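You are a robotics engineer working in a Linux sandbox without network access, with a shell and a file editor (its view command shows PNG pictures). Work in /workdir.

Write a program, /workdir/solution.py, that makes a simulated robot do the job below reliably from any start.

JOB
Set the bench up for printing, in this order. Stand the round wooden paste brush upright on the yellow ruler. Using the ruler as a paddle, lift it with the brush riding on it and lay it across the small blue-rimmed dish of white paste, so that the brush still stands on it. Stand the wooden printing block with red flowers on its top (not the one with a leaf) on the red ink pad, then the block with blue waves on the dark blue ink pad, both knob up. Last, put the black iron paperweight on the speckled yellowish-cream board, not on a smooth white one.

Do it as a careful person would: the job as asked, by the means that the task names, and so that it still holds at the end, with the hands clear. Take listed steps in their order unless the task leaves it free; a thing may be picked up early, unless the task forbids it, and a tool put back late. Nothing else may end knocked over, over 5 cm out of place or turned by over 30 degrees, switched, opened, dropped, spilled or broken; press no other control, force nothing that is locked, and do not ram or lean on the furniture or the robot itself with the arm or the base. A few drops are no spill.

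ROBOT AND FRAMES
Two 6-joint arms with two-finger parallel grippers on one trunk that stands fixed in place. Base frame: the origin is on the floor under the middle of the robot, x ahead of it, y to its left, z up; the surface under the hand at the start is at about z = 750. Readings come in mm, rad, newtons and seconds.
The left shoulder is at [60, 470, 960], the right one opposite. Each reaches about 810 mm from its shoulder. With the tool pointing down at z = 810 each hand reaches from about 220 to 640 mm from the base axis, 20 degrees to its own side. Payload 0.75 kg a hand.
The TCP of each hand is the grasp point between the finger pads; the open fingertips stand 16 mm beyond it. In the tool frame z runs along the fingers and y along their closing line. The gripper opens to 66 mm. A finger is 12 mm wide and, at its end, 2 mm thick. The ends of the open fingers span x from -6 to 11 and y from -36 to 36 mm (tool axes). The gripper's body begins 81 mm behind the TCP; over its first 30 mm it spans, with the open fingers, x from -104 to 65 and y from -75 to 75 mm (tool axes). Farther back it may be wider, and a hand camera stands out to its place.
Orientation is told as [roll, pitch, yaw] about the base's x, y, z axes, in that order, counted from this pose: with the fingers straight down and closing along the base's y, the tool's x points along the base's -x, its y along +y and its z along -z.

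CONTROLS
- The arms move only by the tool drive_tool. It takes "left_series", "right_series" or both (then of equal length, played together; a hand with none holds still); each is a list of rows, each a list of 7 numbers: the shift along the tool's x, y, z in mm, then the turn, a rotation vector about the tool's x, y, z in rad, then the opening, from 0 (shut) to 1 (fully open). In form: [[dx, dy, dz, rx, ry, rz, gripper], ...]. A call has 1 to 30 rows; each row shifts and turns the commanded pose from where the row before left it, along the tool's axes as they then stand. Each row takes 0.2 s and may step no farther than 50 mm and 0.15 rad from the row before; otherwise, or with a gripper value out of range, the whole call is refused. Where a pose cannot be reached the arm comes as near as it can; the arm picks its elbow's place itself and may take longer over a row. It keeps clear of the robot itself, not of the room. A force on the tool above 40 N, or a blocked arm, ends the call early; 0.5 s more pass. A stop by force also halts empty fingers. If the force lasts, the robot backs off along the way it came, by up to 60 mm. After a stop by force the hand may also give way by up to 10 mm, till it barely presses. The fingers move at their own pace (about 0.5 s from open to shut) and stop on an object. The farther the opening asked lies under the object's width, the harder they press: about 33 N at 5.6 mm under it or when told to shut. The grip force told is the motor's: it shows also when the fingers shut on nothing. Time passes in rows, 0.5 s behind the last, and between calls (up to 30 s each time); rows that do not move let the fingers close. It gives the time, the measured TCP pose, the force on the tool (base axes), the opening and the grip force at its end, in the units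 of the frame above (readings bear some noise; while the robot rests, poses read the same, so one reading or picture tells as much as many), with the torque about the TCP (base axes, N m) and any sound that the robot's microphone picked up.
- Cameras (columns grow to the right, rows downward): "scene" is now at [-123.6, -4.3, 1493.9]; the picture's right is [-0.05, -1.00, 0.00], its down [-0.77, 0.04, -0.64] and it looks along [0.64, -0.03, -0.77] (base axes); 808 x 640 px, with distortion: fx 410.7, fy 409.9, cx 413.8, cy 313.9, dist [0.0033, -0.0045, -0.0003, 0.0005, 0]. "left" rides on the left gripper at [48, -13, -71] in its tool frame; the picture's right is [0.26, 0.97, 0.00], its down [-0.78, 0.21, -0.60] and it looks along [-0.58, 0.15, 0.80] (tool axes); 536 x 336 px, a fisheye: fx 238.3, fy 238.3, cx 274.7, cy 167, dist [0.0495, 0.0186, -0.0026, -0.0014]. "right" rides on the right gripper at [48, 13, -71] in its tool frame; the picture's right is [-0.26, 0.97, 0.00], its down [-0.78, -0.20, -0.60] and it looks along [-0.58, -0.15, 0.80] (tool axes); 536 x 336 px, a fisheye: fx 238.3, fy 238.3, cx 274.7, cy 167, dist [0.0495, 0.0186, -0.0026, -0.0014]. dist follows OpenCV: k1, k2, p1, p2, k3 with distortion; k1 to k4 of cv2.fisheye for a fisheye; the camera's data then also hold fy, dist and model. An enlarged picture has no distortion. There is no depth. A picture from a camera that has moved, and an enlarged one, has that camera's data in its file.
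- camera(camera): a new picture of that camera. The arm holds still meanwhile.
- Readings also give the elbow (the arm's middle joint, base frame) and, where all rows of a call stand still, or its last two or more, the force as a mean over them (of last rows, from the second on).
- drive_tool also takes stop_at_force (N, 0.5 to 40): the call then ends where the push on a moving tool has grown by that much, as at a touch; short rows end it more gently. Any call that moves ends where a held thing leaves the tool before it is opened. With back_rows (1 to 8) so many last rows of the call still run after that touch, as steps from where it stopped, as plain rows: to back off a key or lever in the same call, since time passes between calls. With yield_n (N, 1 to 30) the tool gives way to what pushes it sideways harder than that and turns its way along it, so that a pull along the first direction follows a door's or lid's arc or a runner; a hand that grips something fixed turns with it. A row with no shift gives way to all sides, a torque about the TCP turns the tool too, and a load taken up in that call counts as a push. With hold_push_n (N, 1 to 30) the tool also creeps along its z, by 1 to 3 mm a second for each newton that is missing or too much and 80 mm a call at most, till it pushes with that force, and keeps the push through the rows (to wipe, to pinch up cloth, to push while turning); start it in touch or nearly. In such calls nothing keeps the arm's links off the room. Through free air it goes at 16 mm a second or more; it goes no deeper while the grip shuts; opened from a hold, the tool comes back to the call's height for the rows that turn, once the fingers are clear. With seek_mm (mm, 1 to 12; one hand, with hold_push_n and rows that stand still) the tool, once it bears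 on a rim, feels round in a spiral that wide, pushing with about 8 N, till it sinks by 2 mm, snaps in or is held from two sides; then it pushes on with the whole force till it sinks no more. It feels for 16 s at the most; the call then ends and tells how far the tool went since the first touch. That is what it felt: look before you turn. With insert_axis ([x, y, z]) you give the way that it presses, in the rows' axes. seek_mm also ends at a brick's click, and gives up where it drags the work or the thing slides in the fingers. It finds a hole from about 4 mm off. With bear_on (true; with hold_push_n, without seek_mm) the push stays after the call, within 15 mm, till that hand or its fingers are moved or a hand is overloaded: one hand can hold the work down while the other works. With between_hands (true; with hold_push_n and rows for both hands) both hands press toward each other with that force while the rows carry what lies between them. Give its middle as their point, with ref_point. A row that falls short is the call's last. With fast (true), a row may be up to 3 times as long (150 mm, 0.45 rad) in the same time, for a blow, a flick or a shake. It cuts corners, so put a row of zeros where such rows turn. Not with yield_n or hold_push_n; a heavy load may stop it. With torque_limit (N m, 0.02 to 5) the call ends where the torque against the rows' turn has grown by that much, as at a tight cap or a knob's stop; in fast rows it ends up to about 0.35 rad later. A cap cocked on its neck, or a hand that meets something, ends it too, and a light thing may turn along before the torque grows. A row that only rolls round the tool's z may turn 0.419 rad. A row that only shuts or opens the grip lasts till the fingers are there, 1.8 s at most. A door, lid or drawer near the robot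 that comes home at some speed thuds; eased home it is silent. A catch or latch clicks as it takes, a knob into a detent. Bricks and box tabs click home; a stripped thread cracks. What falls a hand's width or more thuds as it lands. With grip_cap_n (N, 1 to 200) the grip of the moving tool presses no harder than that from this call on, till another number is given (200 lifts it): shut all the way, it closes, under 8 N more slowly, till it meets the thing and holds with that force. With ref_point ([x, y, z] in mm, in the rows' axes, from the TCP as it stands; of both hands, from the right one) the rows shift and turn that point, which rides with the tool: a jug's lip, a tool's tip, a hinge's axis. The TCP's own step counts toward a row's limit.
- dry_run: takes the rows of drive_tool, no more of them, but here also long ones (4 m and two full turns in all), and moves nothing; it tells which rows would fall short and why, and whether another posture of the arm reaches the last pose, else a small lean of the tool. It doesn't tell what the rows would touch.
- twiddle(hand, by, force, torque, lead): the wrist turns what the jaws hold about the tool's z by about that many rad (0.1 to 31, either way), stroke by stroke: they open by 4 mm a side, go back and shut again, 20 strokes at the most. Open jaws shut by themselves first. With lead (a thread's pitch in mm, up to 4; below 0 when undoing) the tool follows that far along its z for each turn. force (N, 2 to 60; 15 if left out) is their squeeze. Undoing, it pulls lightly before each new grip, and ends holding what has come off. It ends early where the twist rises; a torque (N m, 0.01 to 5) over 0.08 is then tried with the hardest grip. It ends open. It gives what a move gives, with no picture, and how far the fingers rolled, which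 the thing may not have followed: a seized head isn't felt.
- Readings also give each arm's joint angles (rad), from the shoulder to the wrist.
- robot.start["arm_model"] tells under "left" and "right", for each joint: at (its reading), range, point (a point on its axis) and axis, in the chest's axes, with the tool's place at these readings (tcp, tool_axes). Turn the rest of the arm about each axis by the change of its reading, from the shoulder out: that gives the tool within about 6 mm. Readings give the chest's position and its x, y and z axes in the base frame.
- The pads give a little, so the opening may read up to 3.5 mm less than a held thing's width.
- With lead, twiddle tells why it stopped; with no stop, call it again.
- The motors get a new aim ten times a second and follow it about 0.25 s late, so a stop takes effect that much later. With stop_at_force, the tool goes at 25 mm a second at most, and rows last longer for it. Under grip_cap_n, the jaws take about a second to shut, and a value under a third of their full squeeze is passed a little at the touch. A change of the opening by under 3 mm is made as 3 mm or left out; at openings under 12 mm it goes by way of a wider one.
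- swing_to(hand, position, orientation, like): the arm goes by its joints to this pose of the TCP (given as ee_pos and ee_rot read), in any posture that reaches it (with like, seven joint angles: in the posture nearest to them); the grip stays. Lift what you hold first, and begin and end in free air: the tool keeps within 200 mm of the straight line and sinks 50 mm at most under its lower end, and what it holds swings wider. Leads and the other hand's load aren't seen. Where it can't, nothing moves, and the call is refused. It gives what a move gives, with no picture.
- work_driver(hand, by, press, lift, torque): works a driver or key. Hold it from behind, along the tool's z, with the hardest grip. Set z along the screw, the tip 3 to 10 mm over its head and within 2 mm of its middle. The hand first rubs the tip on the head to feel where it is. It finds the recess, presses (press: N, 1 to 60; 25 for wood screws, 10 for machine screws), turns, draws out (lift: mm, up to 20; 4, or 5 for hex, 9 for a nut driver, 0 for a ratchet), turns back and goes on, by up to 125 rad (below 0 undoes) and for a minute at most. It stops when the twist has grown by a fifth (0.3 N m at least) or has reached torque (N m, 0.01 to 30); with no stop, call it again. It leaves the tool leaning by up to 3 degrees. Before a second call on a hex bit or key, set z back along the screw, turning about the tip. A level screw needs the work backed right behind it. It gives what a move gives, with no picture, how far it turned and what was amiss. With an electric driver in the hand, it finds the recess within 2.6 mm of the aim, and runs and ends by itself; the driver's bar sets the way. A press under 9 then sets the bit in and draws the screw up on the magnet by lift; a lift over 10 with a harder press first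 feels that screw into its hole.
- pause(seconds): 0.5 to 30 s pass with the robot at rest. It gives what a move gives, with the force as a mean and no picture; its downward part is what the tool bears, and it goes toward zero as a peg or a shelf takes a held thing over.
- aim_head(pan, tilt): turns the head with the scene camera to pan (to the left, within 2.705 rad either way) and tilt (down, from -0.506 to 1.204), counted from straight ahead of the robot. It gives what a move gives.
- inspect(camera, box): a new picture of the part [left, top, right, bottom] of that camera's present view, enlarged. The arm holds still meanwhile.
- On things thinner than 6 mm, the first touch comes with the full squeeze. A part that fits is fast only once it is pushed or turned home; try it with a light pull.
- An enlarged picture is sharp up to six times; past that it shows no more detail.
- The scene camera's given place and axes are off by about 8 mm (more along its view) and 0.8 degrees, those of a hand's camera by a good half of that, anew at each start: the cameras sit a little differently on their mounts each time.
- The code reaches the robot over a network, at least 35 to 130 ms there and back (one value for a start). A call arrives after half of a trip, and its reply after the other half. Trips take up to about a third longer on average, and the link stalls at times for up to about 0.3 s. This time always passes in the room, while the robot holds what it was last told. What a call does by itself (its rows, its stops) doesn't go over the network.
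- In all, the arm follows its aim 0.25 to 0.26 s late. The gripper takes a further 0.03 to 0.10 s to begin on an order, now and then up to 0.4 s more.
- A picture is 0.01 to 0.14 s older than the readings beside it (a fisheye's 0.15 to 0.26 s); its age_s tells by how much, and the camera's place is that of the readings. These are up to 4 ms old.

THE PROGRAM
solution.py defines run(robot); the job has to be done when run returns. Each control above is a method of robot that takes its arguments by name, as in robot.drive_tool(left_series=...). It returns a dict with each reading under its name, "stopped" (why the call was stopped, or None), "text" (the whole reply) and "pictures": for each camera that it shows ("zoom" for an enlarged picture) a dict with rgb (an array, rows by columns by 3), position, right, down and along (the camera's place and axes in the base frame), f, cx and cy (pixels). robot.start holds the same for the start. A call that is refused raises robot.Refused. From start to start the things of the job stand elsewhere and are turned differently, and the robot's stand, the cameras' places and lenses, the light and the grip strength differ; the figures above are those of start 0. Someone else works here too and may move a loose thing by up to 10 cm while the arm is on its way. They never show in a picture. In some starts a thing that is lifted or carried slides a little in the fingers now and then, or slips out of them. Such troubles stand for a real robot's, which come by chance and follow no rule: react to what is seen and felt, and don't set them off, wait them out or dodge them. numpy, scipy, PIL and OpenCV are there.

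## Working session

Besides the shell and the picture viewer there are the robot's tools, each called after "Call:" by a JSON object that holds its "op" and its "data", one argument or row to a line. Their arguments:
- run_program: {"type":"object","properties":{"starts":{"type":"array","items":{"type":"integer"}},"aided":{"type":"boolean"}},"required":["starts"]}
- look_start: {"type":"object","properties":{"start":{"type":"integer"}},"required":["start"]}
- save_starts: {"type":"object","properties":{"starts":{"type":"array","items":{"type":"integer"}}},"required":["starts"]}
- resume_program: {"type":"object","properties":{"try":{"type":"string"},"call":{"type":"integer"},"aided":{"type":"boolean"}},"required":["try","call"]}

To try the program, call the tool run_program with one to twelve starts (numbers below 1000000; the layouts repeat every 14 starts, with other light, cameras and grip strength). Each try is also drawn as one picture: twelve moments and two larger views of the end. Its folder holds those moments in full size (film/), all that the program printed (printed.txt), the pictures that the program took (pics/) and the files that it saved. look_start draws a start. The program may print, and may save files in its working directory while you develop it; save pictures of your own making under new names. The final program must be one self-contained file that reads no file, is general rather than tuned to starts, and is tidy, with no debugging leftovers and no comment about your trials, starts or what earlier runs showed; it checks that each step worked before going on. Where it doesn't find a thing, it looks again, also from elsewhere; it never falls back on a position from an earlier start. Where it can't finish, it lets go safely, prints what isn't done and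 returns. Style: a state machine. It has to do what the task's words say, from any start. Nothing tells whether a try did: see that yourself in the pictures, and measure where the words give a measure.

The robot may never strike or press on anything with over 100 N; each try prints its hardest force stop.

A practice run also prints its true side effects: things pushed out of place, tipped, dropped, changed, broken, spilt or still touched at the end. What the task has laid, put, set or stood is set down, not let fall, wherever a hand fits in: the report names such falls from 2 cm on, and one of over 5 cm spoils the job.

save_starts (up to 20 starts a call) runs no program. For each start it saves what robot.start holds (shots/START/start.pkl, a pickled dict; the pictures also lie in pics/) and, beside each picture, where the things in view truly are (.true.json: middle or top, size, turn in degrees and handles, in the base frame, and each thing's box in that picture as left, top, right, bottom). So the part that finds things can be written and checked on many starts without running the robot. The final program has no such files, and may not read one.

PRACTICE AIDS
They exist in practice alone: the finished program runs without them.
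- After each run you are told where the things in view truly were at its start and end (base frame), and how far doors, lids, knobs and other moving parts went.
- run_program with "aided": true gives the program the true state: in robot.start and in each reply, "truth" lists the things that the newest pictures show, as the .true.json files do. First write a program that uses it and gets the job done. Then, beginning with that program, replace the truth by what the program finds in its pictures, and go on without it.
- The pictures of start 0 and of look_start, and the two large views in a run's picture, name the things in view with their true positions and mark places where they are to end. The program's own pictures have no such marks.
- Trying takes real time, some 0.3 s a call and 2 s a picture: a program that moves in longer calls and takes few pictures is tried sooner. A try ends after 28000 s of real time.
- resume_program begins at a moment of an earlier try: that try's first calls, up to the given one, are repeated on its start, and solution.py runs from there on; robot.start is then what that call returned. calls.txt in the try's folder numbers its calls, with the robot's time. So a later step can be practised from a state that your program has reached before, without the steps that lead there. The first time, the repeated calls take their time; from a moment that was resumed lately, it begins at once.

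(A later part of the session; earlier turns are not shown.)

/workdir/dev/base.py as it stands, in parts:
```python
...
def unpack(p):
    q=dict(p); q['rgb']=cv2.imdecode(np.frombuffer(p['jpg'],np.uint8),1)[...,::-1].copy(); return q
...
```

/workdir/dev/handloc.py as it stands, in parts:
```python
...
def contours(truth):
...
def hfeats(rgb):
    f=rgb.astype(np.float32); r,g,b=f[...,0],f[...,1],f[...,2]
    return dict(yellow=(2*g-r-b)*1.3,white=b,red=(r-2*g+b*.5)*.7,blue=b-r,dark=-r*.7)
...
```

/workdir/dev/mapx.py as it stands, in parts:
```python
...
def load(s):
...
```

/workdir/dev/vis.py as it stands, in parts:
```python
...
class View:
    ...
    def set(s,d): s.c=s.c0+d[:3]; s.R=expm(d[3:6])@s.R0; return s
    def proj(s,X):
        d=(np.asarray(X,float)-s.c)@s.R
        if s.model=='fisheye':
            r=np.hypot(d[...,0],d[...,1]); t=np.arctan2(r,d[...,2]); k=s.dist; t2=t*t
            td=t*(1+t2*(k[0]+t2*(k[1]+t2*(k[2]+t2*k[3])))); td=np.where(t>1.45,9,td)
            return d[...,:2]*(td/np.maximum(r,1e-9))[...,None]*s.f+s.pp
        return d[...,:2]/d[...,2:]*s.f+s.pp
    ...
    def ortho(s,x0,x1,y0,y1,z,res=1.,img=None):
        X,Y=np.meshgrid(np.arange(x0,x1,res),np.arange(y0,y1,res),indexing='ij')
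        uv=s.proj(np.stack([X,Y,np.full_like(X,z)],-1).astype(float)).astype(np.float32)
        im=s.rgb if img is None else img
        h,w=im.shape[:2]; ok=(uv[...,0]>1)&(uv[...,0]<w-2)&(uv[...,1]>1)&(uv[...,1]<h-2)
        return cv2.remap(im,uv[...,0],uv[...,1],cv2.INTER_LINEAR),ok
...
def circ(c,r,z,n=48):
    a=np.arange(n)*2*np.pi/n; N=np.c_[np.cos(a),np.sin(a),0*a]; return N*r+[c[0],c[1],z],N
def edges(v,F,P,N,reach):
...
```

```bash
cd /workdir; cat src/d_arm.py; cat dev/e6.py
```

```text
# ---------------------------------------------------------------------- arms

class Interrupted(Exception):
    """A move ended early or could not be made."""


class Arm:
    """One arm. Its poses and joint angles are true ones: the readings plus the measured offsets.

    The joints are soft and stick, so every command leads the aim by the sag and by the
    friction of the way that each joint is going.
    """

    JOINTS = [0, 1, 3, 4, 5, 6]
    OPENING = 66.0
    REACH = 580.0                    # shoulder to wrist, short of a straight elbow
    SLOP = np.array([2, 1.5, 2, 4, 4, 8]) / 1000

    def __init__(self, robot, side):
        self.robot, self.side, self.reading = robot, side, robot.start
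        model, chest = robot.start["arm_model"][side], np.array(robot.start["chest position"])
        self.zero, self.limits = (np.array(model[key])[self.JOINTS] for key in ("at", "range"))
        self.pivots = np.array(model["point"])[self.JOINTS] + chest
        self.axes = unit(np.array(model["axis"])[self.JOINTS])
        axes = Rotation.from_matrix(np.transpose(model["tool_axes"])).as_matrix()
        self.tool = pose_of(model["tcp"] + chest, axes)
        self.shoulder = self.pivots[1]
        self.wrist = seen_from(self.tool, self.pivots[4])
        self.lens = np.linalg.inv(self.read_pose()) @ camera_pose(robot.start["pictures"][side])
        self.offsets, self.trim, self.way = np.zeros(6), np.zeros(6), np.zeros(6)
        self.command, self.aim, self.gap_asked = self.read_pose(), self.joints(), self.OPENING

    # kinematics

    def forward(self, joints):
        """The tool's pose, with a point on each joint's axis and the axes."""
        chain, pivots, axes = np.eye(4), [], []
        for pivot, axis, angle in zip(self.pivots, self.axes, joints - self.zero):
            pivots.append(placed(chain, pivot))
            axes.append(chain[:3, :3] @ axis)
            rotation = turn(axis * angle)
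            chain = chain @ pose_of(pivot - rotation @ pivot, rotation)
        return chain @ self.tool, np.array(pivots), np.array(axes)

    def inverse(self, pose, joints):
        """The joint angles near the given ones that reach the pose."""
        weights = np.array([1, 1, 1, 200, 200, 200.0])
        for _ in range(60):
            now, pivots, axes = self.forward(joints)
            miss = change_between(now, pose) * weights
            if np.abs(miss).max() < 0.01:
                return joints
            jacobian = np.c_[np.cross(axes, now[:3, 3] - pivots), axes] * weights
            step = np.linalg.solve(jacobian @ jacobian.T + 0.1 * np.eye(6), jacobian @ miss)
            joints = joints + step * min(1.0, 0.3 / np.abs(step).max())
        raise Interrupted(f"the {self.side} arm cannot reach there")

    def stretch(self, pose):
        return np.linalg.norm(placed(pose, self.wrist) - self.shoulder)

    def bearing(self, point):
        """The direction from the shoulder to a point."""
        return np.arctan2(point[1] - self.shoulder[1], point[0] - self.shoulder[0])

    def twist(self, pose):
        """How far the hand is turned from facing straight away from the shoulder."""
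        facing = np.arctan2(-pose[0, 1], pose[1, 1])
        return wrapped(facing - self.bearing(placed(pose, self.wrist)))

    # readings

    def read(self, name):
        return np.array(self.reading[f"{self.side}_{name}"])

    def read_pose(self):
        rotation = Rotation.from_euler("xyz", self.read("ee_rot")).as_matrix() @ FINGERS_DOWN
        return pose_of(self.read("ee_pos"), rotation)

    def joints(self):
        return self.inverse(self.read_pose(), self.read("joint angles")[self.JOINTS]) + self.offsets

    def pose(self):
        return self.forward(self.joints())[0]

    def aimed_pose(self):
        return self.forward(self.aim)[0]

    def gap(self):
        return float(self.read("finger_gap"))

    # motion

    def led(self, joints):
        """The pose to command so that the joints come to these angles."""
        out = np.linalg.norm((self.forward(joints)[1][4] - self.shoulder)[:2])
        sag = np.array([0, -0.051 * out, -6, 0, 0, 0]) / 1000
        friction = np.array([1.5, 4.8 + 0.033 * out, 8, 3.3, 4.8, 1.5]) / 1000
        return self.forward(joints - self.offsets + sag + friction * self.way + self.trim)[0]

    def drive(self, commands):
        rows = []
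        for command in commands:
            step = np.linalg.inv(self.command) @ command
            rows.append([*step[:3, 3].tolist(), *turn_vector(step[:3, :3]).tolist(),
                         self.gap_asked / self.OPENING])
            self.command = command
        try:
            self.reading = self.robot.drive_tool(**{f"{self.side}_series": rows})
            trouble = self.reading["stopped"]
        except self.robot.Refused as refusal:
            self.reading, trouble = self.robot.pause(seconds=0.5), str(refusal)
        if trouble:
            self.command, self.aim, self.way = self.read_pose(), self.joints(), np.zeros(6)
            raise Interrupted(trouble)

    def swing(self, pose):
        """Go to a pose in free air by the joints; this also sets the commanded pose exactly."""
        self.way, self.trim = np.zeros(6), np.zeros(6)
        joints = self.inverse(pose, self.joints())
        command = self.led(joints)
        angles = Rotation.from_matrix(command[:3, :3] @ FINGERS_DOWN).as_euler("xyz")
        try:
            self.reading = self.robot.swing_to(hand=self.side, position=command[:3, 3].tolist(),
                                               orientation=angles.tolist())
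        except self.robot.Refused as refusal:
            raise Interrupted(str(refusal))
        self.command, self.aim = command, joints

    def move(self, goal, speed=120.0):
        """Go straight to a pose, easing in and out; speed is the mean one, in mm/s."""
        start = self.aimed_pose()
        change = change_between(start, goal)
        span = max(np.linalg.norm(change[:3]), 300 * np.linalg.norm(change[3:]))
        legs = int(span / (0.2 * speed) / 27) + 1
        rows = int(span / (0.2 * speed) / legs) + 3
        for leg in range(legs):
            commands = []
            for share in np.arange(1, rows + 1) / rows:
                eased = share * share * (3 - 2 * share)
                joints = self.inverse(nudged(start, change * (leg + eased) / legs), self.aim)
                self.way = np.clip(self.way + (joints - self.aim) / 0.0015, -1, 1)
                self.aim = joints
                commands.append(self.led(joints))
            self.drive(commands)

    def shift(self, shift, speed):
        self.move(shifted(self.aimed_pose(), shift), speed)

    def settle(self, tolerance=1.5):
        """Work off what the last move fell short by. Tells how far off the tool is left."""
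        for rounds_left in range(4, -1, -1):
            miss = self.aim - self.joints()
            change = change_between(self.pose(), self.aimed_pose())
            off = max(np.linalg.norm(change[:3]), 130 * np.linalg.norm(change[3:]))
            if off < tolerance or not rounds_left:
                return off
            wrong = np.abs(miss) > self.SLOP
            short = wrong & (np.sign(miss) * self.way > 0.5)
            self.trim += miss * np.where(short, 0.7, 0.25 * wrong)
            self.way = np.where(wrong, np.sign(miss), self.way)
            self.drive([self.led(self.aim)] * 2)

    def relax(self):
        """Stay where the tool is and stop pressing."""
        self.aim, self.way = self.joints(), np.zeros(6)
        self.drive([self.led(self.aim)] * 2)

    def set_gap(self, gap):
        self.gap_asked = min(gap, self.OPENING)
        self.drive([self.command] * 3)
        return self.gap()


import pickle
def camera_pose(p): return pose_of(p['position'],Rotation.from_matrix(np.transpose([p['right'],p['down'],p['along']])).as_matrix())
def pack(p):
    q={k:v for k,v in p.items() if k!='rgb'}; q['jpg']=cv2.imencode('.jpg',p['rgb'][...,::-1],[1,98,cv2.IMWRITE_JPEG_SAMPLING_FACTOR,cv2.IMWRITE_JPEG_SAMPLING_FACTOR_444])[1].tobytes(); return q
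def run(robot):
    log=dict(start={k:v for k,v in robot.start.items() if k!='pictures'},pics={c:pack(p) for c,p in robot.start['pictures'].items()},tiles=[],hands=[])
    arms=[Arm(robot,s) for s in('left','right')]
    park=lambda a:tool_pose([300,1.15*a.shoulder[1],1000],0)
    for a in arms: a.swing(park(a))
    robot.aim_head(pan=0.0,tilt=0.95)
    r=robot.camera(camera='scene'); log['truth']=r['truth']; log['scene']=pack(r['pictures']['scene'])
    for u in (120,310,500):
        r=robot.inspect(camera='scene',box=[u,195,u+220,415]); log['tiles'].append(pack(r['pictures']['zoom']))
    T={t['name']:np.array(t['centre']) for t in log['truth']}
    marks=[T[n] for n in('ruler','dish of rice paste','rough cream art board','red pigment pad','indigo pigment pad','plum printing block','wave printing block') if n in T]
    for a in arms:
        near=sorted(marks,key=lambda p:np.linalg.norm(p-a.shoulder))[:4]
        near.sort(key=a.bearing)
        for k,(m,(tw,lean)) in enumerate(itertools.product(near,((-.8,0),(.8,0.0)))):
            lean=0.45*((k//2+k)%2); yaw=a.bearing(m)+tw
            p=np.array([m[0],m[1],905.])-heading(yaw)*(30+200*lean); p[0]=max(p[0],260)
            P=tool_pose(p,yaw,lean)
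            while a.stretch(P)>550: P=shifted(P,-10*heading(a.bearing(P[:3,3])))
            try: a.move(P,140)
            except Interrupted as e: print('INT',e); continue
            a.reading=robot.pause(seconds=0.5)
            r=robot.camera(camera=a.side); log['hands'].append(dict(side=a.side,pic=pack(r['pictures'][a.side]),q=a.joints(),aim=a.aim,F=a.read('contact_force')))
        a.move(park(a),140)
    pickle.dump(log,open('log.pkl','wb'))
```

```bash
cd /workdir; cat dev/vis.py; cat dev/handloc.py; cat dev/base.py
```

```text
import sys; sys.path.insert(0,'/workdir/dev')
from base import *
from scipy.optimize import least_squares
from scipy import ndimage as ndi
np.set_printoptions(precision=3,suppress=True,linewidth=200)
class View:
    def __init__(s,p):
        s.rgb=p['rgb']; s.c=np.array(p['position'],float); M=np.array([p['right'],p['down'],p['along']]).T
        s.R=Rot.from_matrix(M).as_matrix(); s.f=np.array([p['f'],p.get('fy',p['f'])]); s.pp=np.array([p['cx'],p['cy']])
        s.model=p.get('model'); s.dist=p.get('dist'); s.c0=s.c.copy(); s.R0=s.R.copy()
    def set(s,d): s.c=s.c0+d[:3]; s.R=expm(d[3:6])@s.R0; return s
    def proj(s,X):
        d=(np.asarray(X,float)-s.c)@s.R
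        if s.model=='fisheye':
            r=np.hypot(d[...,0],d[...,1]); t=np.arctan2(r,d[...,2]); k=s.dist; t2=t*t
            td=t*(1+t2*(k[0]+t2*(k[1]+t2*(k[2]+t2*k[3])))); td=np.where(t>1.45,9,td)
            return d[...,:2]*(td/np.maximum(r,1e-9))[...,None]*s.f+s.pp
        return d[...,:2]/d[...,2:]*s.f+s.pp
    def ray(s,uv):
        n=(np.asarray(uv,float)-s.pp)/s.f
        if s.model=='fisheye':
            td=np.linalg.norm(n,axis=-1); t=td.copy(); k=s.dist
            for _ in range(12): t2=t*t; t=td/(1+t2*(k[0]+t2*(k[1]+t2*(k[2]+t2*k[3]))))
            d=np.concatenate([n*(np.sin(t)/np.maximum(td,1e-9))[...,None],np.cos(t)[...,None]],-1)
        else: d=np.concatenate([n,np.ones(n.shape[:-1]+(1,))],-1)
        return d@s.R.T
    def onplane(s,uv,z):
        d=s.ray(uv); return s.c+d*((z-s.c[2])/d[...,2])[...,None]
    def ortho(s,x0,x1,y0,y1,z,res=1.,img=None):
        X,Y=np.meshgrid(np.arange(x0,x1,res),np.arange(y0,y1,res),indexing='ij')
        uv=s.proj(np.stack([X,Y,np.full_like(X,z)],-1).astype(float)).astype(np.float32)
        im=s.rgb if img is None else img
        h,w=im.shape[:2]; ok=(uv[...,0]>1)&(uv[...,0]<w-2)&(uv[...,1]>1)&(uv[...,1]<h-2)
        return cv2.remap(im,uv[...,0],uv[...,1],cv2.INTER_LINEAR),ok
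def rect(c,yaw,L,W,z,n=12,m=0.9):
    P=[];N=[];t=np.linspace(-m,m,n)
    for sg in(1,-1):
        P+=[(a*L/2,sg*W/2) for a in t]+[(sg*L/2,a*W/2) for a in t]; N+=[(0,sg)]*n+[(sg,0)]*n
    Rm=np.array([[np.cos(yaw),-np.sin(yaw)],[np.sin(yaw),np.cos(yaw)]])
    P=np.array(P)@Rm.T+c[:2];N=np.array(N)@Rm.T
    return np.c_[P,np.full(len(P),z)],np.c_[N,np.zeros(len(P))]
def circ(c,r,z,n=48):
    a=np.arange(n)*2*np.pi/n; N=np.c_[np.cos(a),np.sin(a),0*a]; return N*r+[c[0],c[1],z],N
def edges(v,F,P,N,reach):
    T=np.cross([0,0,1.],N); uv=v.proj(P); t=v.proj(P+T*.5)-uv; t/=np.linalg.norm(t,axis=1)[:,None]
    n=np.c_[t[:,1],-t[:,0]]; n*=np.sign(((v.proj(P+N*.5)-uv)*n).sum(1))[:,None]
    s=np.arange(-reach-2,reach+2.01,.5)
    G=uv[:,None,None]+n[:,None,None]*s[None,:,None,None]+t[:,None,None]*np.arange(-2,3)[None,None,:,None]
    pr=ndi.map_coordinates(F,[G[...,1],G[...,0]],order=1,cval=np.nan).mean(2)
    g=-ndi.gaussian_filter1d(pr,1.6,axis=1,order=1)[:,4:-4]; ok=~np.isnan(g).any(1); g=np.nan_to_num(g)
    i=np.clip(g.argmax(1),1,g.shape[1]-2); k=np.arange(len(i)); a,b,c=g[k,i-1],g[k,i],g[k,i+1]
    off=s[4:-4][i]+.5*np.clip(.5*(a-c)/np.minimum(a-2*b+c,-1e-9),-1,1)
    return uv+n*off[:,None],n,ok&(b>0.3*np.median(b[ok]) if ok.any() else ok)
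def feats(rgb):
    f=rgb.astype(np.float32); r,g,b=f[...,0],f[...,1],f[...,2]
    return dict(yellow=2*g-r-b,white=b,red=r-2*g+b*.5,blue=b-r,dark=-g)
from vis import *
import itertools
def contours(truth):
    out=[]
    for t in truth:
        n=t['name']
        if 'yaw' not in t: continue
        c=np.array(t['centre']);y=np.radians(t['yaw'])
        if n=='ruler': out.append(('yellow',)+rect(c,y,312,34.3,752.3,14,.92))
        if n.startswith('dish'): out.append(('white',)+circ(c,46.1,772,32))
        if n=='red pigment pad': out.append(('red',)+rect(c,y,96.7,96.7,766,8,.85))
        if n=='indigo pigment pad': out.append(('blue',)+rect(c,y,96.7,96.7,766,8,.85))
        if 'art board' in n: out.append(('white',)+rect(c,y,116.4,131.4,752,8,.85))
        if n=='plum printing block': out.append(('white',)+rect(c,y,65.2,65.2,773.6,6,.85))
        if n=='wave printing block': out.append(('blue',)+rect(c,y,65.2,65.2,773.6,6,.85))
        if 'paperweight' in n: out.append(('dark',)+circ(c,28,754,20))
        if 'pink cards' in n: pass
    return out
def hfeats(rgb):
    f=rgb.astype(np.float32); r,g,b=f[...,0],f[...,1],f[...,2]
    return dict(yellow=(2*g-r-b)*1.3,white=b,red=(r-2*g+b*.5)*.7,blue=b-r,dark=-r*.7)
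def fingermask(views):
    m=np.percentile(np.array([v.rgb[...,0] for v in views]),75,axis=0)<75
    return cv2.dilate(m.astype(np.uint8),np.ones((7,7)))>0
def locate(v,C,mask,dbg=None):
    F=hfeats(v.rgb)
    for k in F: F[k]=np.where(mask,np.nan,F[k])
    Fb={k:np.where(mask,np.nan,cv2.GaussianBlur(f,(0,0),2)) for k,f in hfeats(v.rgb).items()}
    names=list(F); S=np.array([Fb[k] for k in names]); ch=np.concatenate([[names.index(c[0])]*len(c[1]) for c in C])
    P=np.vstack([c[1] for c in C]);N=np.vstack([c[2] for c in C]); dist=np.linalg.norm(P-v.c,axis=1)[:,None]
    near=dist[:,0]<450; P,N,ch,dist=P[near],N[near],ch[near],dist[near]
    def samp(uv):
        i=np.round(uv).astype(int); ok=(i[:,0]>=0)&(i[:,0]<536)&(i[:,1]>=0)&(i[:,1]<336)
        return np.where(ok,S[ch,i[:,1].clip(0,335),i[:,0].clip(0,535)],np.nan)
    best=(-1,None); piv=v.c0-np.array([0,0,-100.])
    for a in itertools.product(np.radians(np.arange(-7.5,7.6,1.5)),repeat=3):
        d=np.r_[np.cross(a,v.c0-piv),a]; v.set(d)
        sc=np.nansum(np.clip(samp(v.proj(P-N*dist*.025))-samp(v.proj(P+N*dist*.025)),-20,60))
        if sc>best[0]: best=(sc,d)
    x=np.r_[best[1],0]; sc=np.array([1,1,1,1e-3,1e-3,1e-3]); x[:6]/=sc
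    for reach in(10,6,4,3,2):
        v.set(x[:6]*sc); obs=[]
        for fn,P,N in C:
            if np.linalg.norm(P.mean(0)-v.c)>480: continue
            e,n,ok=edges(v,F[fn],P,N,reach)
            if ok.sum()>3: obs.append((P[ok],e[ok],n[ok]))
        if not obs: return None
        P,e,n=[np.vstack(z) for z in zip(*obs)]
        def res(x):
            v.set(x[:6]*sc); return np.r_[(((v.proj(P)-e)*n).sum(1)+x[6])/(reach/5),x[:3]/30,x[3:6]/150,x[6]/.5]
        o=least_squares(res,x,loss='cauchy',max_nfev=20); x=o.x; res(x)
    cov=np.linalg.inv(o.jac.T@o.jac); inl=np.abs(o.fun[:-7])<2
    if dbg is not None:
        im=v.rgb.copy()
        for p,k in zip(v.proj(P),inl): cv2.circle(im,tuple(np.round(p).astype(int).tolist()),1,(0,255,0) if k else (255,0,255),-1)
        dbg.append(im)
    return x[:6]*sc,np.sqrt(np.diag(cov))[:6],inl.sum(),len(inl),x[6]
if __name__=='__main__':
  out=[];dbg=[]
  for s in(0,3,7):
    log=pickle.load(open(f'/workdir/runs/003_start{s}/log.pkl','rb'))
    truth=[e for e in log if e['kind']=='scene'][0]['truth']; C=contours(truth)
    for side in('left','right'):
        H=[e for e in log if e['kind']=='hand' and e['side']==side]; V=[View(unpack(e['pic'])) for e in H]; mask=fingermask(V)
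        for e,v in zip(H,V):
            r=locate(v,C,mask,dbg)
            if r: out.append(dict(s=s,side=side,r=e['r'],c0=v.c0,R0=v.R0,c=v.c,R=v.R,d=r[0],sd=r[1],n=r[2],m=r[3],dil=r[4],model=log[0]['r']['arm_model'][side],p=e['p'],Rc=e['R']))
  pickle.dump(out,open('handposes.pkl','wb'))
  cv2.imwrite('../v/a.png',np.vstack([np.hstack([dbg[i+k*5] for k in range(3)]) for i in(0,31,130)])[...,::-1])
  for o in out[:60:3]: print(o['s'],o['side'],o['d'][:3].round(1),np.degrees(o['d'][3:]).round(2),o['sd'].round(1),o['n'],o['m'],round(o['dil'],2))
import numpy as np, pickle, time, cv2
from scipy.spatial.transform import Rotation as Rot
R0=np.diag([-1.,1,-1])
def rot_of(rpy): return Rot.from_euler('xyz',rpy).as_matrix()@R0
def rpy_of(R): return Rot.from_matrix(R@R0).as_euler('xyz')
def expm(v): return Rot.from_rotvec(v).as_matrix()
def logm(R): return Rot.from_matrix(R).as_rotvec()
def tool_rot(yaw,lean,roll=0): return Rot.from_euler('xyz',[roll,-lean,yaw]).as_matrix()@R0
J6=[0,1,3,4,5,6]
class Kin:
    def __init__(s,m,chest=(0,0,960.)):
        s.at=np.array(m['at'])[J6]; s.pt=np.array(m['point'])[J6]+chest
        s.ax=np.array(m['axis'])[J6]; s.ax/=np.linalg.norm(s.ax,axis=1)[:,None]
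        s.tcp=np.array(m['tcp'])+chest; s.R=Rot.from_matrix(np.array(m['tool_axes']).T).as_matrix()
        s.rng=np.array(m['range'])[J6]
    def fk(s,q,jac=False):
        R=np.eye(3); t=np.zeros(3); A=[];P=[]
        for i in range(6):
            A.append(R@s.ax[i]); P.append(R@s.pt[i]+t)
            E=expm(s.ax[i]*(q[i]-s.at[i])); t=t+R@(s.pt[i]-E@s.pt[i]); R=R@E
        p=R@s.tcp+t; Rt=R@s.R
        if not jac: return p,Rt
        A=np.array(A);P=np.array(P)
        return p,Rt,np.vstack([np.cross(A,p-P).T,A.T]),P
    def ik(s,p,R,q0):
        q=np.array(q0,float)
        for _ in range(60):
            pp,RR,J,_=s.fk(q,True)
            e=np.r_[p-pp,200*logm(R@RR.T)]; J[3:]*=200
            if np.abs(e).max()<1e-3: return q
            d=np.linalg.solve(J.T@J+1e-1*np.eye(6),J.T@e); q+=d*min(1,0.3/np.abs(d).max())
        return None
class Arm:
    def __init__(s,robot,side,log):
        s.robot=robot; s.side=side; s.log=log; s.r=robot.start
        s.kin=Kin(robot.start['arm_model'][side]); s.p=np.array(s.r[side+'_ee_pos']); s.R=rot_of(s.r[side+'_ee_rot']); s.g=1
        s.sh=s.kin.pt[1]
    def q(s): return np.array(s.r[s.side+'_joint angles'])[J6]
    def pos(s): return np.array(s.r[s.side+'_ee_pos'])
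    def rot(s): return rot_of(s.r[s.side+'_ee_rot'])
    def go(s,p,R=None,step=30,astep=0.1,g=None,hold=0,**kw):
        R=s.R if R is None else R; p=np.array(p,float)
        if g is not None: s.g=g
        rv=logm(s.R.T@R); n=int(max(1,np.ceil(np.linalg.norm(p-s.p)/step),np.ceil(np.linalg.norm(rv)/astep)))
        rows=[];d=(p-s.p)/n;Rc=s.R
        for i in range(n):
            rows.append([*map(float,Rc.T@d),*map(float,rv/n),s.g]); Rc=Rc@expm(rv/n)
        rows+=[[0,0,0,0,0,0,s.g]]*hold
        for i in range(0,len(rows),30):
            s.r=s.robot.drive_tool(**{s.side+'_series':rows[i:i+30]},**kw)
            if s.r['stopped']: print('STOPPED',s.r['stopped'])
        s.p=p;s.R=R
        s.log.append(dict(kind='move',side=s.side,p=p,R=R,r={k:v for k,v in s.r.items() if k!='pictures'}))
        return s.r
    def radial(s,p): return np.arctan2(p[1]-s.sh[1],p[0]-s.sh[0])
def pack(p):
    q={k:v for k,v in p.items() if k!='rgb'}; q['jpg']=cv2.imencode('.jpg',p['rgb'][...,::-1],[1,97])[1].tobytes(); return q
def unpack(p):
    q=dict(p); q['rgb']=cv2.imdecode(np.frombuffer(p['jpg'],np.uint8),1)[...,::-1].copy(); return q
def proj(p,X):
    d=np.asarray(X,float)-p['position']; z=d@p['along']
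    return np.stack([p['cx']+p['f']*(d@p['right'])/z,p['cy']+p.get('fy',p['f'])*(d@p['down'])/z],-1)
```

```bash
cd /workdir; cat dev/mont2.py; cat > dev/t1.py <<'E'
from vis import *
for s in (15,16,18):
    log=pickle.load(open(f'/workdir/runs/007_start{s}/log.pkl','rb'))
    print([ (t['rgb'].shape if 'rgb' in t else unpack(t)['rgb'].shape, round(t['f'])) for t in log['tiles']])
    if s==15:
        for t in log['truth']: print({k:v for k,v in t.items()})
        print({k:v for k,v in log['tiles'][0].items() if k!='jpg'})
        print({k:v for k,v in log['scene'].items() if k!='jpg'})
        print({k:v for k,v in log['hands'][0]['pic'].items() if k!='jpg'})
        print(log['start'].keys())
        cv2.imwrite('../v/s.png',unpack(log['scene'])['rgb'][...,::-1])
        cv2.imwrite('../v/t.png',cv2.resize(np.hstack([unpack(t)['rgb'][...,::-1] for t in log['tiles']]),None,fx=.75,fy=.75,interpolation=cv2.INTER_AREA))
E
cd dev; python t1.py
```

```text
import cv2,numpy as np,sys,glob
def mont(files,cols,w,out='/workdir/v/a.png',crop=None):
    ims=[]
    for f in files:
        im=cv2.imread(f)
        if crop: im=im[crop[1]:crop[3],crop[0]:crop[2]]
        im=cv2.resize(im,(w,int(w*im.shape[0]/im.shape[1])),interpolation=cv2.INTER_AREA); cv2.putText(im,f.split('/')[-1][:-4],(3,14),0,.5,(0,255,0),1); ims.append(im)
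    h=max(i.shape[0] for i in ims); ims=[np.pad(i,((0,h-i.shape[0]),(0,0),(0,0))) for i in ims]
    while len(ims)%cols: ims.append(ims[0]*0)
    cv2.imwrite(out,np.vstack([np.hstack(ims[i:i+cols]) for i in range(0,len(ims),cols)]))
if __name__=='__main__': mont(sys.argv[3:],int(sys.argv[1]),int(sys.argv[2]))
[((641, 808, 3), 1011), ((641, 808, 3), 1012), ((641, 808, 3), 1013)]
{'name': 'round paste brush', 'centre': [422.0, 121.0, 797.0], 'size': [44.0, 44.0, 94.0], 'yaw': 146.0, 'tilt': 0, 'foot_top_z': [750.0, 844.0]}
{'name': 'ruler', 'centre': [320.0, 18.0, 751.0], 'size': [312.0, 34.0, 3.0], 'yaw': 95.0, 'tilt': 0, 'foot_top_z': [750.0, 753.0]}
{'name': 'dish of rice paste', 'centre': [450.0, 19.0, 761.0], 'size': [100.0, 100.0, 22.0], 'yaw': -81.0, 'tilt': 0, 'foot_top_z': [750.0, 772.0]}
{'name': 'plum printing block', 'centre': [337.0, -239.0, 786.0], 'size': [66.0, 66.0, 73.0], 'yaw': -152.0, 'tilt': 0, 'foot_top_z': [750.0, 823.0]}
{'name': 'red pigment pad', 'centre': [512.0, -306.0, 759.0], 'size': [108.0, 108.0, 18.0], 'yaw': -140.0, 'tilt': 0, 'foot_top_z': [750.0, 768.0]}
{'name': 'wave printing block', 'centre': [394.0, -116.0, 786.0], 'size': [66.0, 66.0, 73.0], 'yaw': -99.0, 'tilt': 0, 'foot_top_z': [750.0, 823.0]}
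{'name': 'indigo pigment pad', 'centre': [540.0, -110.0, 759.0], 'size': [108.0, 108.0, 18.0], 'yaw': -90.0, 'tilt': 0, 'foot_top_z': [750.0, 768.0]}
{'name': 'iron paperweight', 'centre': [234.0, 124.0, 770.0], 'size': [56.0, 56.0, 40.0], 'yaw': -34.0, 'tilt': 0, 'foot_top_z': [750.0, 790.0]}
{'name': 'rough cream art board', 'centre': [415.0, 300.0, 751.0], 'size': [121.0, 136.0, 2.0], 'yaw': 178.0, 'tilt': 0, 'foot_top_z': [750.0, 752.0]}
{'name': 'pink cards in an open sleeve', 'centre': [320.0, -550.0, 751.0], 'size': [116.0, 174.0, 3.0], 'yaw': -90.0, 'tilt': 0, 'foot_top_z': [750.0, 753.0]}
{'name': 'blue wave gift box lid', 'centre': [540.0, -540.0, 779.0], 'size': [200.0, 140.0, 28.0], 'yaw': -88.0, 'tilt': 0, 'foot_top_z': [765.0, 793.0]}
{'name': 'blue wave gift box', 'centre': [540.0, -540.0, 770.0], 'size': [192.0, 132.0, 40.0], 'yaw': -88.0, 'tilt': 0, 'foot_top_z': [750.0, 790.0]}
{'name': 'blank art board', 'centre': [560.0, 610.0, 751.0], 'size': [121.0, 136.0, 2.0], 'yaw': -87.0, 'tilt': 0, 'foot_top_z': [750.0, 752.0]}
{'name': 'blank art board', 'centre': [560.0, 460.0, 751.0], 'size': [121.0, 136.0, 2.0], 'yaw': -92.0, 'tilt': 0, 'foot_top_z': [750.0, 752.0]}
{'name': 'wave paper offcut', 'centre': [540.0, 725.0, 750.0], 'size': [110.0, 45.0, 0.0], 'yaw': -6.0, 'tilt': 0, 'foot_top_z': [750.0, 750.0]}
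{'name': 'cream pulp coaster', 'centre': [540.0, 820.0, 751.0], 'size': [90.0, 90.0, 2.0], 'yaw': -85.0, 'tilt': 0, 'foot_top_z': [750.0, 752.0]}
{'position': array([-128.2,   -0. , 1487.9]), 'right': array([-0.001, -1.   ,  0.   ]), 'down': array([-0.813,  0.   , -0.583]), 'along': array([ 0.583, -0.   , -0.813]), 'f': 1011.1, 'cx': 938.9, 'cy': 346.2, 'age_s': 0.081}
{'position': array([-128.2,   -0. , 1487.9]), 'right': array([-0., -1.,  0.]), 'down': array([-0.813,  0.   , -0.583]), 'along': array([ 0.583, -0.   , -0.813]), 'f': 347.9, 'cx': 413.8, 'cy': 313.9, 'fy': 347.2, 'dist': array([ 0.003, -0.004, -0.   ,  0.001,  0.   ]), 'model': 'radial', 'age_s': 0.09}
{'position': array([333.8,  74.6, 975.8]), 'right': array([ 1.   , -0.022,  0.001]), 'down': array([-0.019, -0.804,  0.594]), 'along': array([-0.012, -0.594, -0.804]), 'f': 238.3, 'cx': 274.7, 'cy': 167.0, 'fy': 238.3, 'dist': array([ 0.05 ,  0.019, -0.003, -0.001]), 'model': 'fisheye', 'age_s': 0.218}
dict_keys(['stopped', 'text', 't', 'left_ee_pos', 'left_ee_rot', 'left_contact_force', 'left_moment', 'left_finger_gap', 'left_finger_force', 'left_joint angles', 'left_elbow', 'right_ee_pos', 'right_ee_rot', 'right_contact_force', 'right_moment', 'right_finger_gap', 'right_finger_force', 'right_joint angles', 'right_elbow', 'chest position', 'chest axes', 'head pan, tilt', 'truth', 'arm_model'])
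[((641, 808, 3), 1230), ((641, 808, 3), 1231), ((641, 808, 3), 1232)]
[((641, 808, 3), 1235), ((641, 808, 3), 1236), ((641, 808, 3), 1236)]
```

View /workdir/v/s.png

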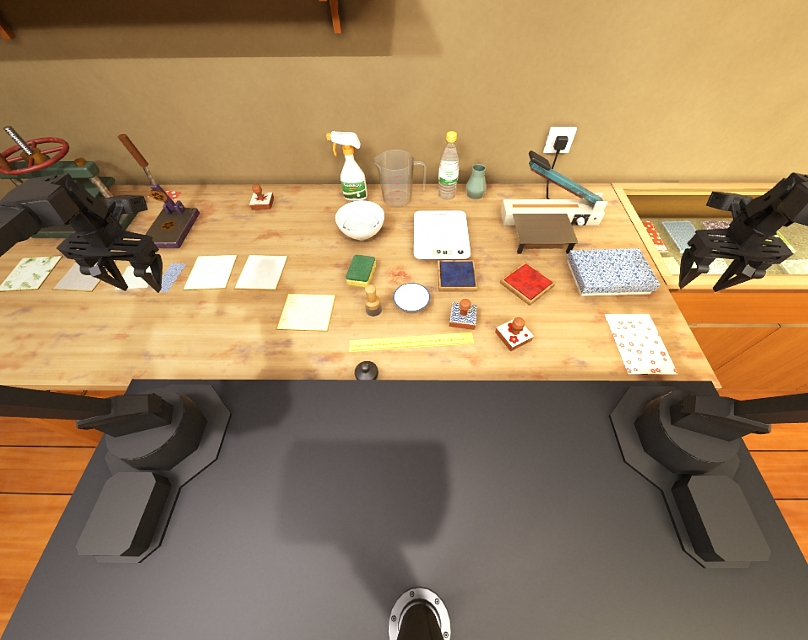

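View /workdir/v/t.png

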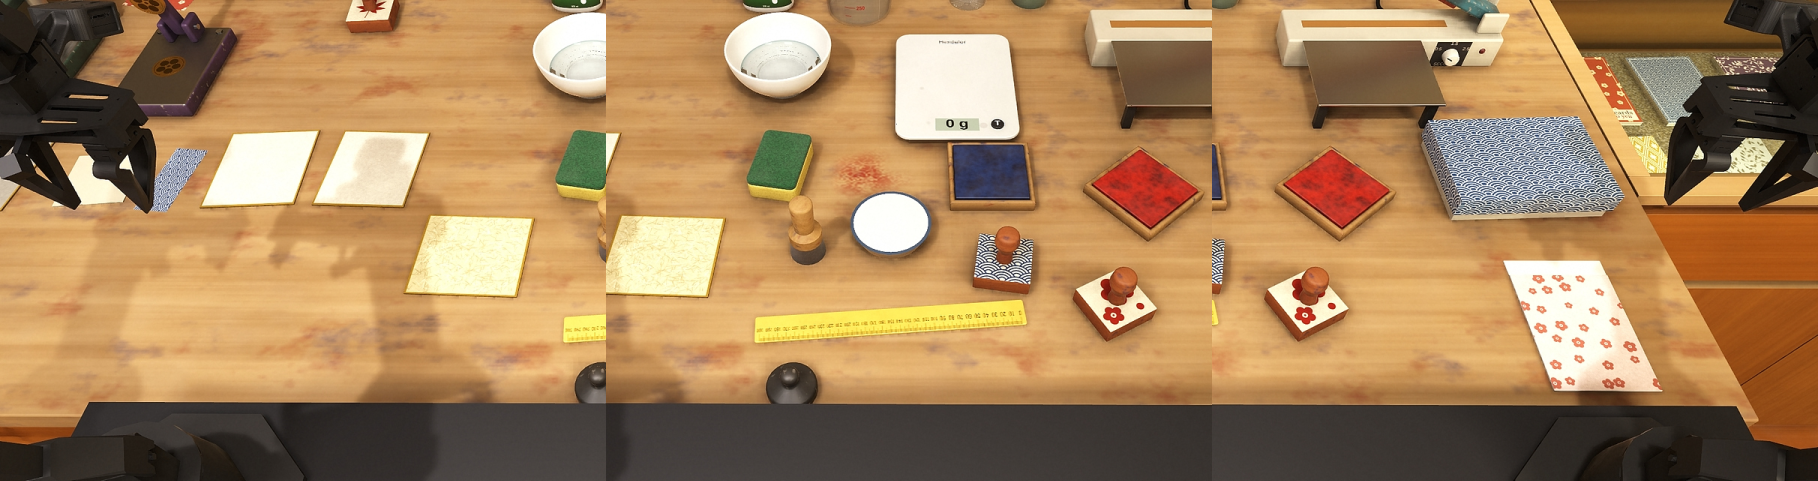

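```bash
cd /workdir/dev; cat > t2.py <<'E'
from vis import *
S=(15,16,18,19,20,22,23,24,25,26,27)
ims=[]
for s in S:
    log=pickle.load(open(f'/workdir/runs/007_start{s}/log.pkl','rb'))
    out=None
    for t in [log['tiles'][i] for i in (0,2,1)]:
        v=View(unpack(t)); im,ok=v.ortho(170,760,-620,560,750,2.)
        out=im*0 if out is None else out
        out[ok]=im[ok]
    im=np.ascontiguousarray(out[::-1,::-1,::-1]); cv2.putText(im,str(s),(3,14),0,.5,(0,255,0),1); ims.append(im)
ims.append(ims[0]*0)
cv2.imwrite('../v/a.png',np.vstack([np.hstack(ims[i:i+3]) for i in range(0,12,3)]))
E
python t2.py
```

```text
(no output)
```

View /workdir/v/a.png

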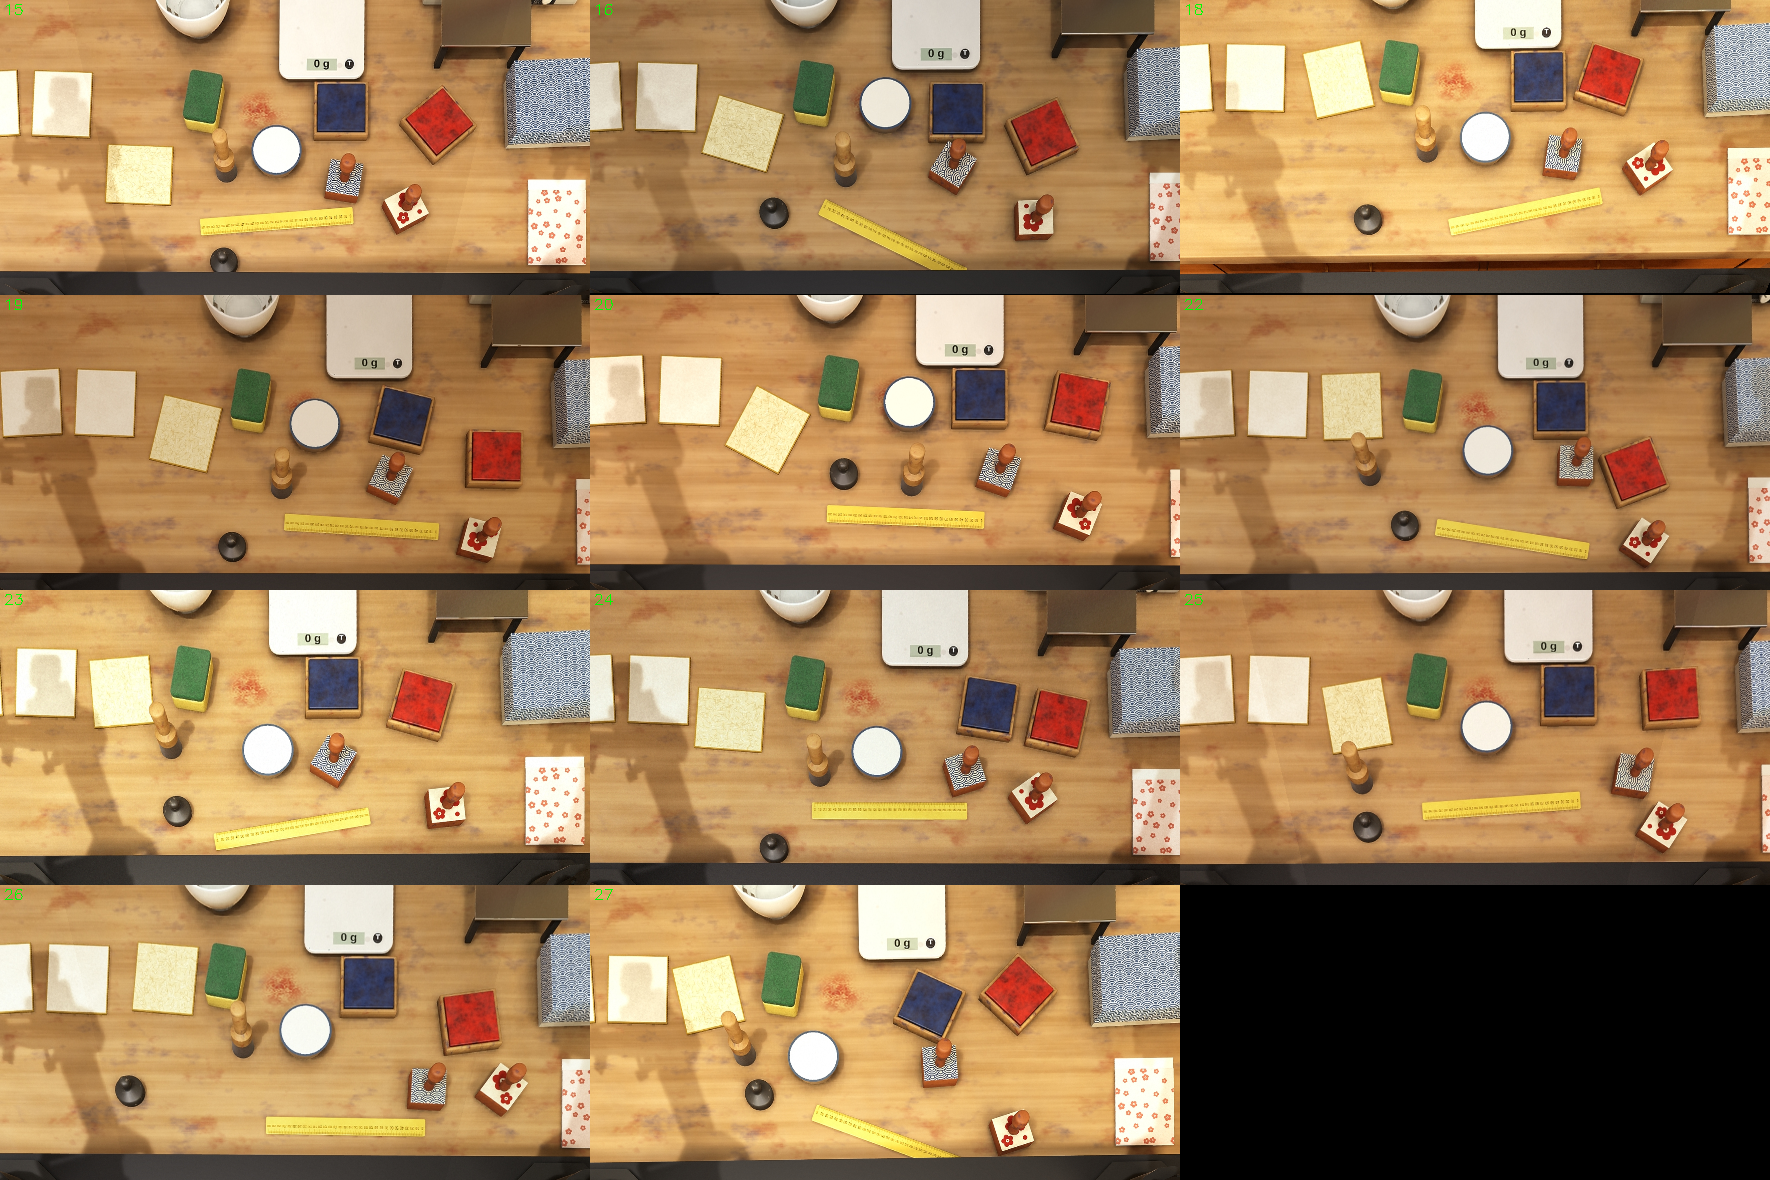

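```bash
cd /workdir/dev; cat > t3.py <<'E'
from vis import *
from handloc import contours,hfeats
S=(15,16,18,19,20,22,23,24,25,26,27)
cal={}
for s in S:
    log=pickle.load(open(f'/workdir/runs/007_start{s}/log.pkl','rb'))
    V=[View(unpack(t)) for t in log['tiles']]; C=[c for c in contours(log['truth']) if c[0]!='dark']; F=[hfeats(v.rgb) for v in V]
    x=np.zeros(6); sc=np.array([1,1,1,1e-3,1e-3,1e-3])
    for reach in (30,15,6,3,2):
        obs=[]
        for v,f in zip(V,F):
            v.set(x*sc)
            for fn,P,N in C:
                e,n,ok=edges(v,f[fn],P,N,reach)
                if ok.sum()>3: obs.append((v,P[ok],e[ok],n[ok]))
        def res(x):
            return np.concatenate([((v.set(x*sc).proj(P)-e)*n).sum(1)/(reach/4) for v,P,e,n in obs]+[x/15])
        o=least_squares(res,x,loss='cauchy'); x=o.x
    cal[s]=x*sc; print(s,x.round(1),np.mean(np.abs(o.fun)<2).round(2))
pickle.dump(cal,open('cal007.pkl','wb'))
E
python t3.py; cat > t4.py <<'E'
from vis import *
S=(15,16,18,19,20,22,23,24,25,26,27)
cal=pickle.load(open('cal007.pkl','rb')); rng=np.random.default_rng(0)
D={}; tops=[]
for s in S:
    log=pickle.load(open(f'/workdir/runs/007_start{s}/log.pkl','rb'))
    V=[View(unpack(t)).set(cal[s]) for t in log['tiles']]
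    for v in V:
        im=cv2.GaussianBlur(v.rgb.astype(np.float32),(0,0),1.0)+8
        o,ok=v.ortho(240,640,-520,480,750,4.,im); px=o[ok]
        w=(px[:,0]>px[:,1]*1.12)&(px[:,1]>px[:,2]*1.25)&(px[:,0]<px[:,1]*1.65)
        wood=np.median(px[w],0)
        if v is V[1]: print(s,wood.round(),w.mean().round(2))
        def add(n,P):
            uv=v.proj(P); k=(uv[:,0]>2)&(uv[:,0]<805)&(uv[:,1]>2)&(uv[:,1]<638); i=np.round(uv[k]).astype(int)
            if k.sum()>30: D.setdefault(n,[]).append(np.log(im[i[:,1],i[:,0]]/wood))
        D.setdefault('wood',[]).append(np.log(px[w]/wood)[::5])
        for t in log['truth']:
            if 'yaw' not in t: continue
            n=t['name']; c=np.array(t['centre']); y=np.radians(t['yaw']); R=np.array([[np.cos(y),-np.sin(y)],[np.sin(y),np.cos(y)]])
            def face(L,W,z): return np.c_[(rng.uniform(-.5,.5,(400,2))*[L,W])@R.T+c[:2],np.full(400,z)]
            def side(r,z0,z1):
                a=np.arctan2(*(v.c-c)[1::-1])+rng.uniform(-1,1,300); return np.c_[c[0]+r*np.cos(a),c[1]+r*np.sin(a),750+rng.uniform(z0,z1,300)]
            if n=='ruler': add(n,face(200,28,752))
            if n.startswith('dish'): add('dish',face(60,60,772)); add('dishrim',circ(c,48.2,772,200)[0])
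            if 'pigment' in n: add(n,face(80,80,766))
            if 'art board' in n: add(n,face(105,115,752))
            if n=='sponge': add(n,face(50,40,782))
            if 'printing' in n:
                add(n,face(60,60,773.6)); add('knob',side(14,56,70))
                if v is V[1] and 'plum' in n or v is V[2] and 'plum' in n:
                    g=np.stack(np.meshgrid(np.arange(-40,40,.5),np.arange(-40,40,.5)),-1); uv=v.proj(np.dstack([g@R.T+c[:2],np.full(g.shape[:2],773.6)])).astype(np.float32)
                    if uv[...,0].max()<808 and uv[...,0].min()>0: tops.append(cv2.remap(v.rgb,uv[...,0],uv[...,1],1))
            if 'paperw' in n: add('weight',face(36,36,760))
            if 'brush' in n: add('bristle',side(21,4,20)); add('ferrule',side(20,28,38)); add('handle',side(12,50,90))
for n,L in D.items():
    A=np.vstack(L); f=np.c_[A[:,1],A[:,0]-A[:,1],A[:,2]-A[:,1]]
    print(f'{n[:14]:14s}',*[k+str(np.percentile(f[:,i],[3,25,50,75,97]).round(2)) for i,k in enumerate(('L','r-g','b-g'))])
cv2.imwrite('../v/a.png',np.hstack(tops[:9]+[np.median(tops,0).astype(np.uint8)])[...,::-1])
E
python t4.py
```

```text
15 [-9.6  4.1 13.6  6.1 -6.1  7.8] 0.99
16 [ 2.1  5.5 -8.7  3.8 -0.7  0.4] 0.97
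18 [-2.7 -1.4 10.9  4.6  3.4 -7.3] 0.99
19 [  1.5  10.5   2.6  -3.4 -11.3   0.8] 0.96
20 [-1.8  8.8 -7.3 -5.  -2.8  0.8] 0.98
22 [ 1.5 -1.9  5.5 -3.6 -9.7 -4.5] 0.98
23 [-7.7 -5.1  0.7  3.2  5.8 -3. ] 0.98
24 [  2.5   0.7   6.5 -11.9   2.5  -2.7] 1.0
25 [  3.5   4.  -10.8   1.2  -5.3  -3.1] 1.0
26 [  1.2   5.  -12.8   2.9  -2.3   8.2] 0.97
27 [  5.2  -0.5   4.2   4.6   3.9 -11.5] 0.99
15 [215. 161. 101.] 0.74
16 [177. 134.  85.] 0.77
18 [245. 194. 118.] 0.76
19 [184. 134.  79.] 0.79
20 [213. 157.  97.] 0.77
22 [191. 142.  89.] 0.76
23 [233. 186. 115.] 0.74
24 [202. 154.  98.] 0.75
25 [202. 148.  91.] 0.77
26 [212. 167. 106.] 0.74
27 [233. 181. 110.] 0.75
wood           L[-0.48 -0.1   0.    0.07  0.17] r-g[-0.08 -0.03 -0.    0.02  0.1 ] b-g[-0.22 -0.02  0.01  0.04  0.11]
weight         L[-1.31 -0.98 -0.71 -0.36 -0.08] r-g[-0.23 -0.18 -0.15 -0.11 -0.05] b-g[0.2  0.28 0.32 0.37 0.42]
rough cream ar L[0.3  0.37 0.43 0.46 0.5 ] r-g[-0.28 -0.25 -0.23 -0.22 -0.2 ] b-g[0.15 0.2  0.23 0.27 0.34]
blank art boar L[0.25 0.35 0.43 0.47 0.53] r-g[-0.28 -0.26 -0.24 -0.22 -0.17] b-g[0.28 0.34 0.37 0.4  0.47]
bristle        L[-0.96 -0.87 -0.81 -0.74 -0.56] r-g[-0.12 -0.08 -0.06 -0.04  0.01] b-g[0.2  0.23 0.26 0.29 0.33]
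ferrule        L[-0.59 -0.45 -0.37 -0.32 -0.25] r-g[0.09 0.12 0.13 0.16 0.21] b-g[-0.33 -0.28 -0.25 -0.21 -0.1 ]
handle         L[-0.45 -0.3  -0.22 -0.14  0.16] r-g[-0.04  0.07  0.1   0.12  0.18] b-g[-0.31 -0.24 -0.2  -0.16 -0.03]
ruler          L[0.15 0.28 0.35 0.39 0.44] r-g[-0.24 -0.2  -0.17 -0.15 -0.1 ] b-g[-0.62 -0.52 -0.46 -0.33 -0.12]
dish           L[0.3  0.37 0.49 0.52 0.58] r-g[-0.3  -0.28 -0.25 -0.24 -0.22] b-g[0.39 0.41 0.42 0.48 0.5 ]
dishrim        L[-0.52 -0.46 -0.41 -0.37 -0.29] r-g[-0.38 -0.33 -0.31 -0.28 -0.22] b-g[0.47 0.52 0.55 0.58 0.64]
plum printing  L[-1.31 -0.82 -0.06  0.38  0.5 ] r-g[-0.26 -0.22  0.03  0.43  1.1 ] b-g[-0.18  0.02  0.25  0.31  0.36]
knob           L[-0.84 -0.69 -0.62 -0.56 -0.45] r-g[0.3  0.36 0.39 0.41 0.45] b-g[-0.26 -0.2  -0.17 -0.12  0.09]
red pigment pa L[-1.24 -1.12 -1.06 -0.99 -0.9 ] r-g[0.82 0.9  0.97 1.04 1.12] b-g[0.1  0.16 0.19 0.22 0.26]
wave printing  L[-0.87 -0.34 -0.07  0.11  0.34] r-g[-0.3  -0.27 -0.24  0.    0.41] b-g[-0.19  0.26  0.4   0.45  0.53]
indigo pigment L[-1.05 -0.95 -0.9  -0.85 -0.77] r-g[-0.4  -0.35 -0.31 -0.27 -0.21] b-g[0.72 0.78 0.83 0.87 0.92]
```

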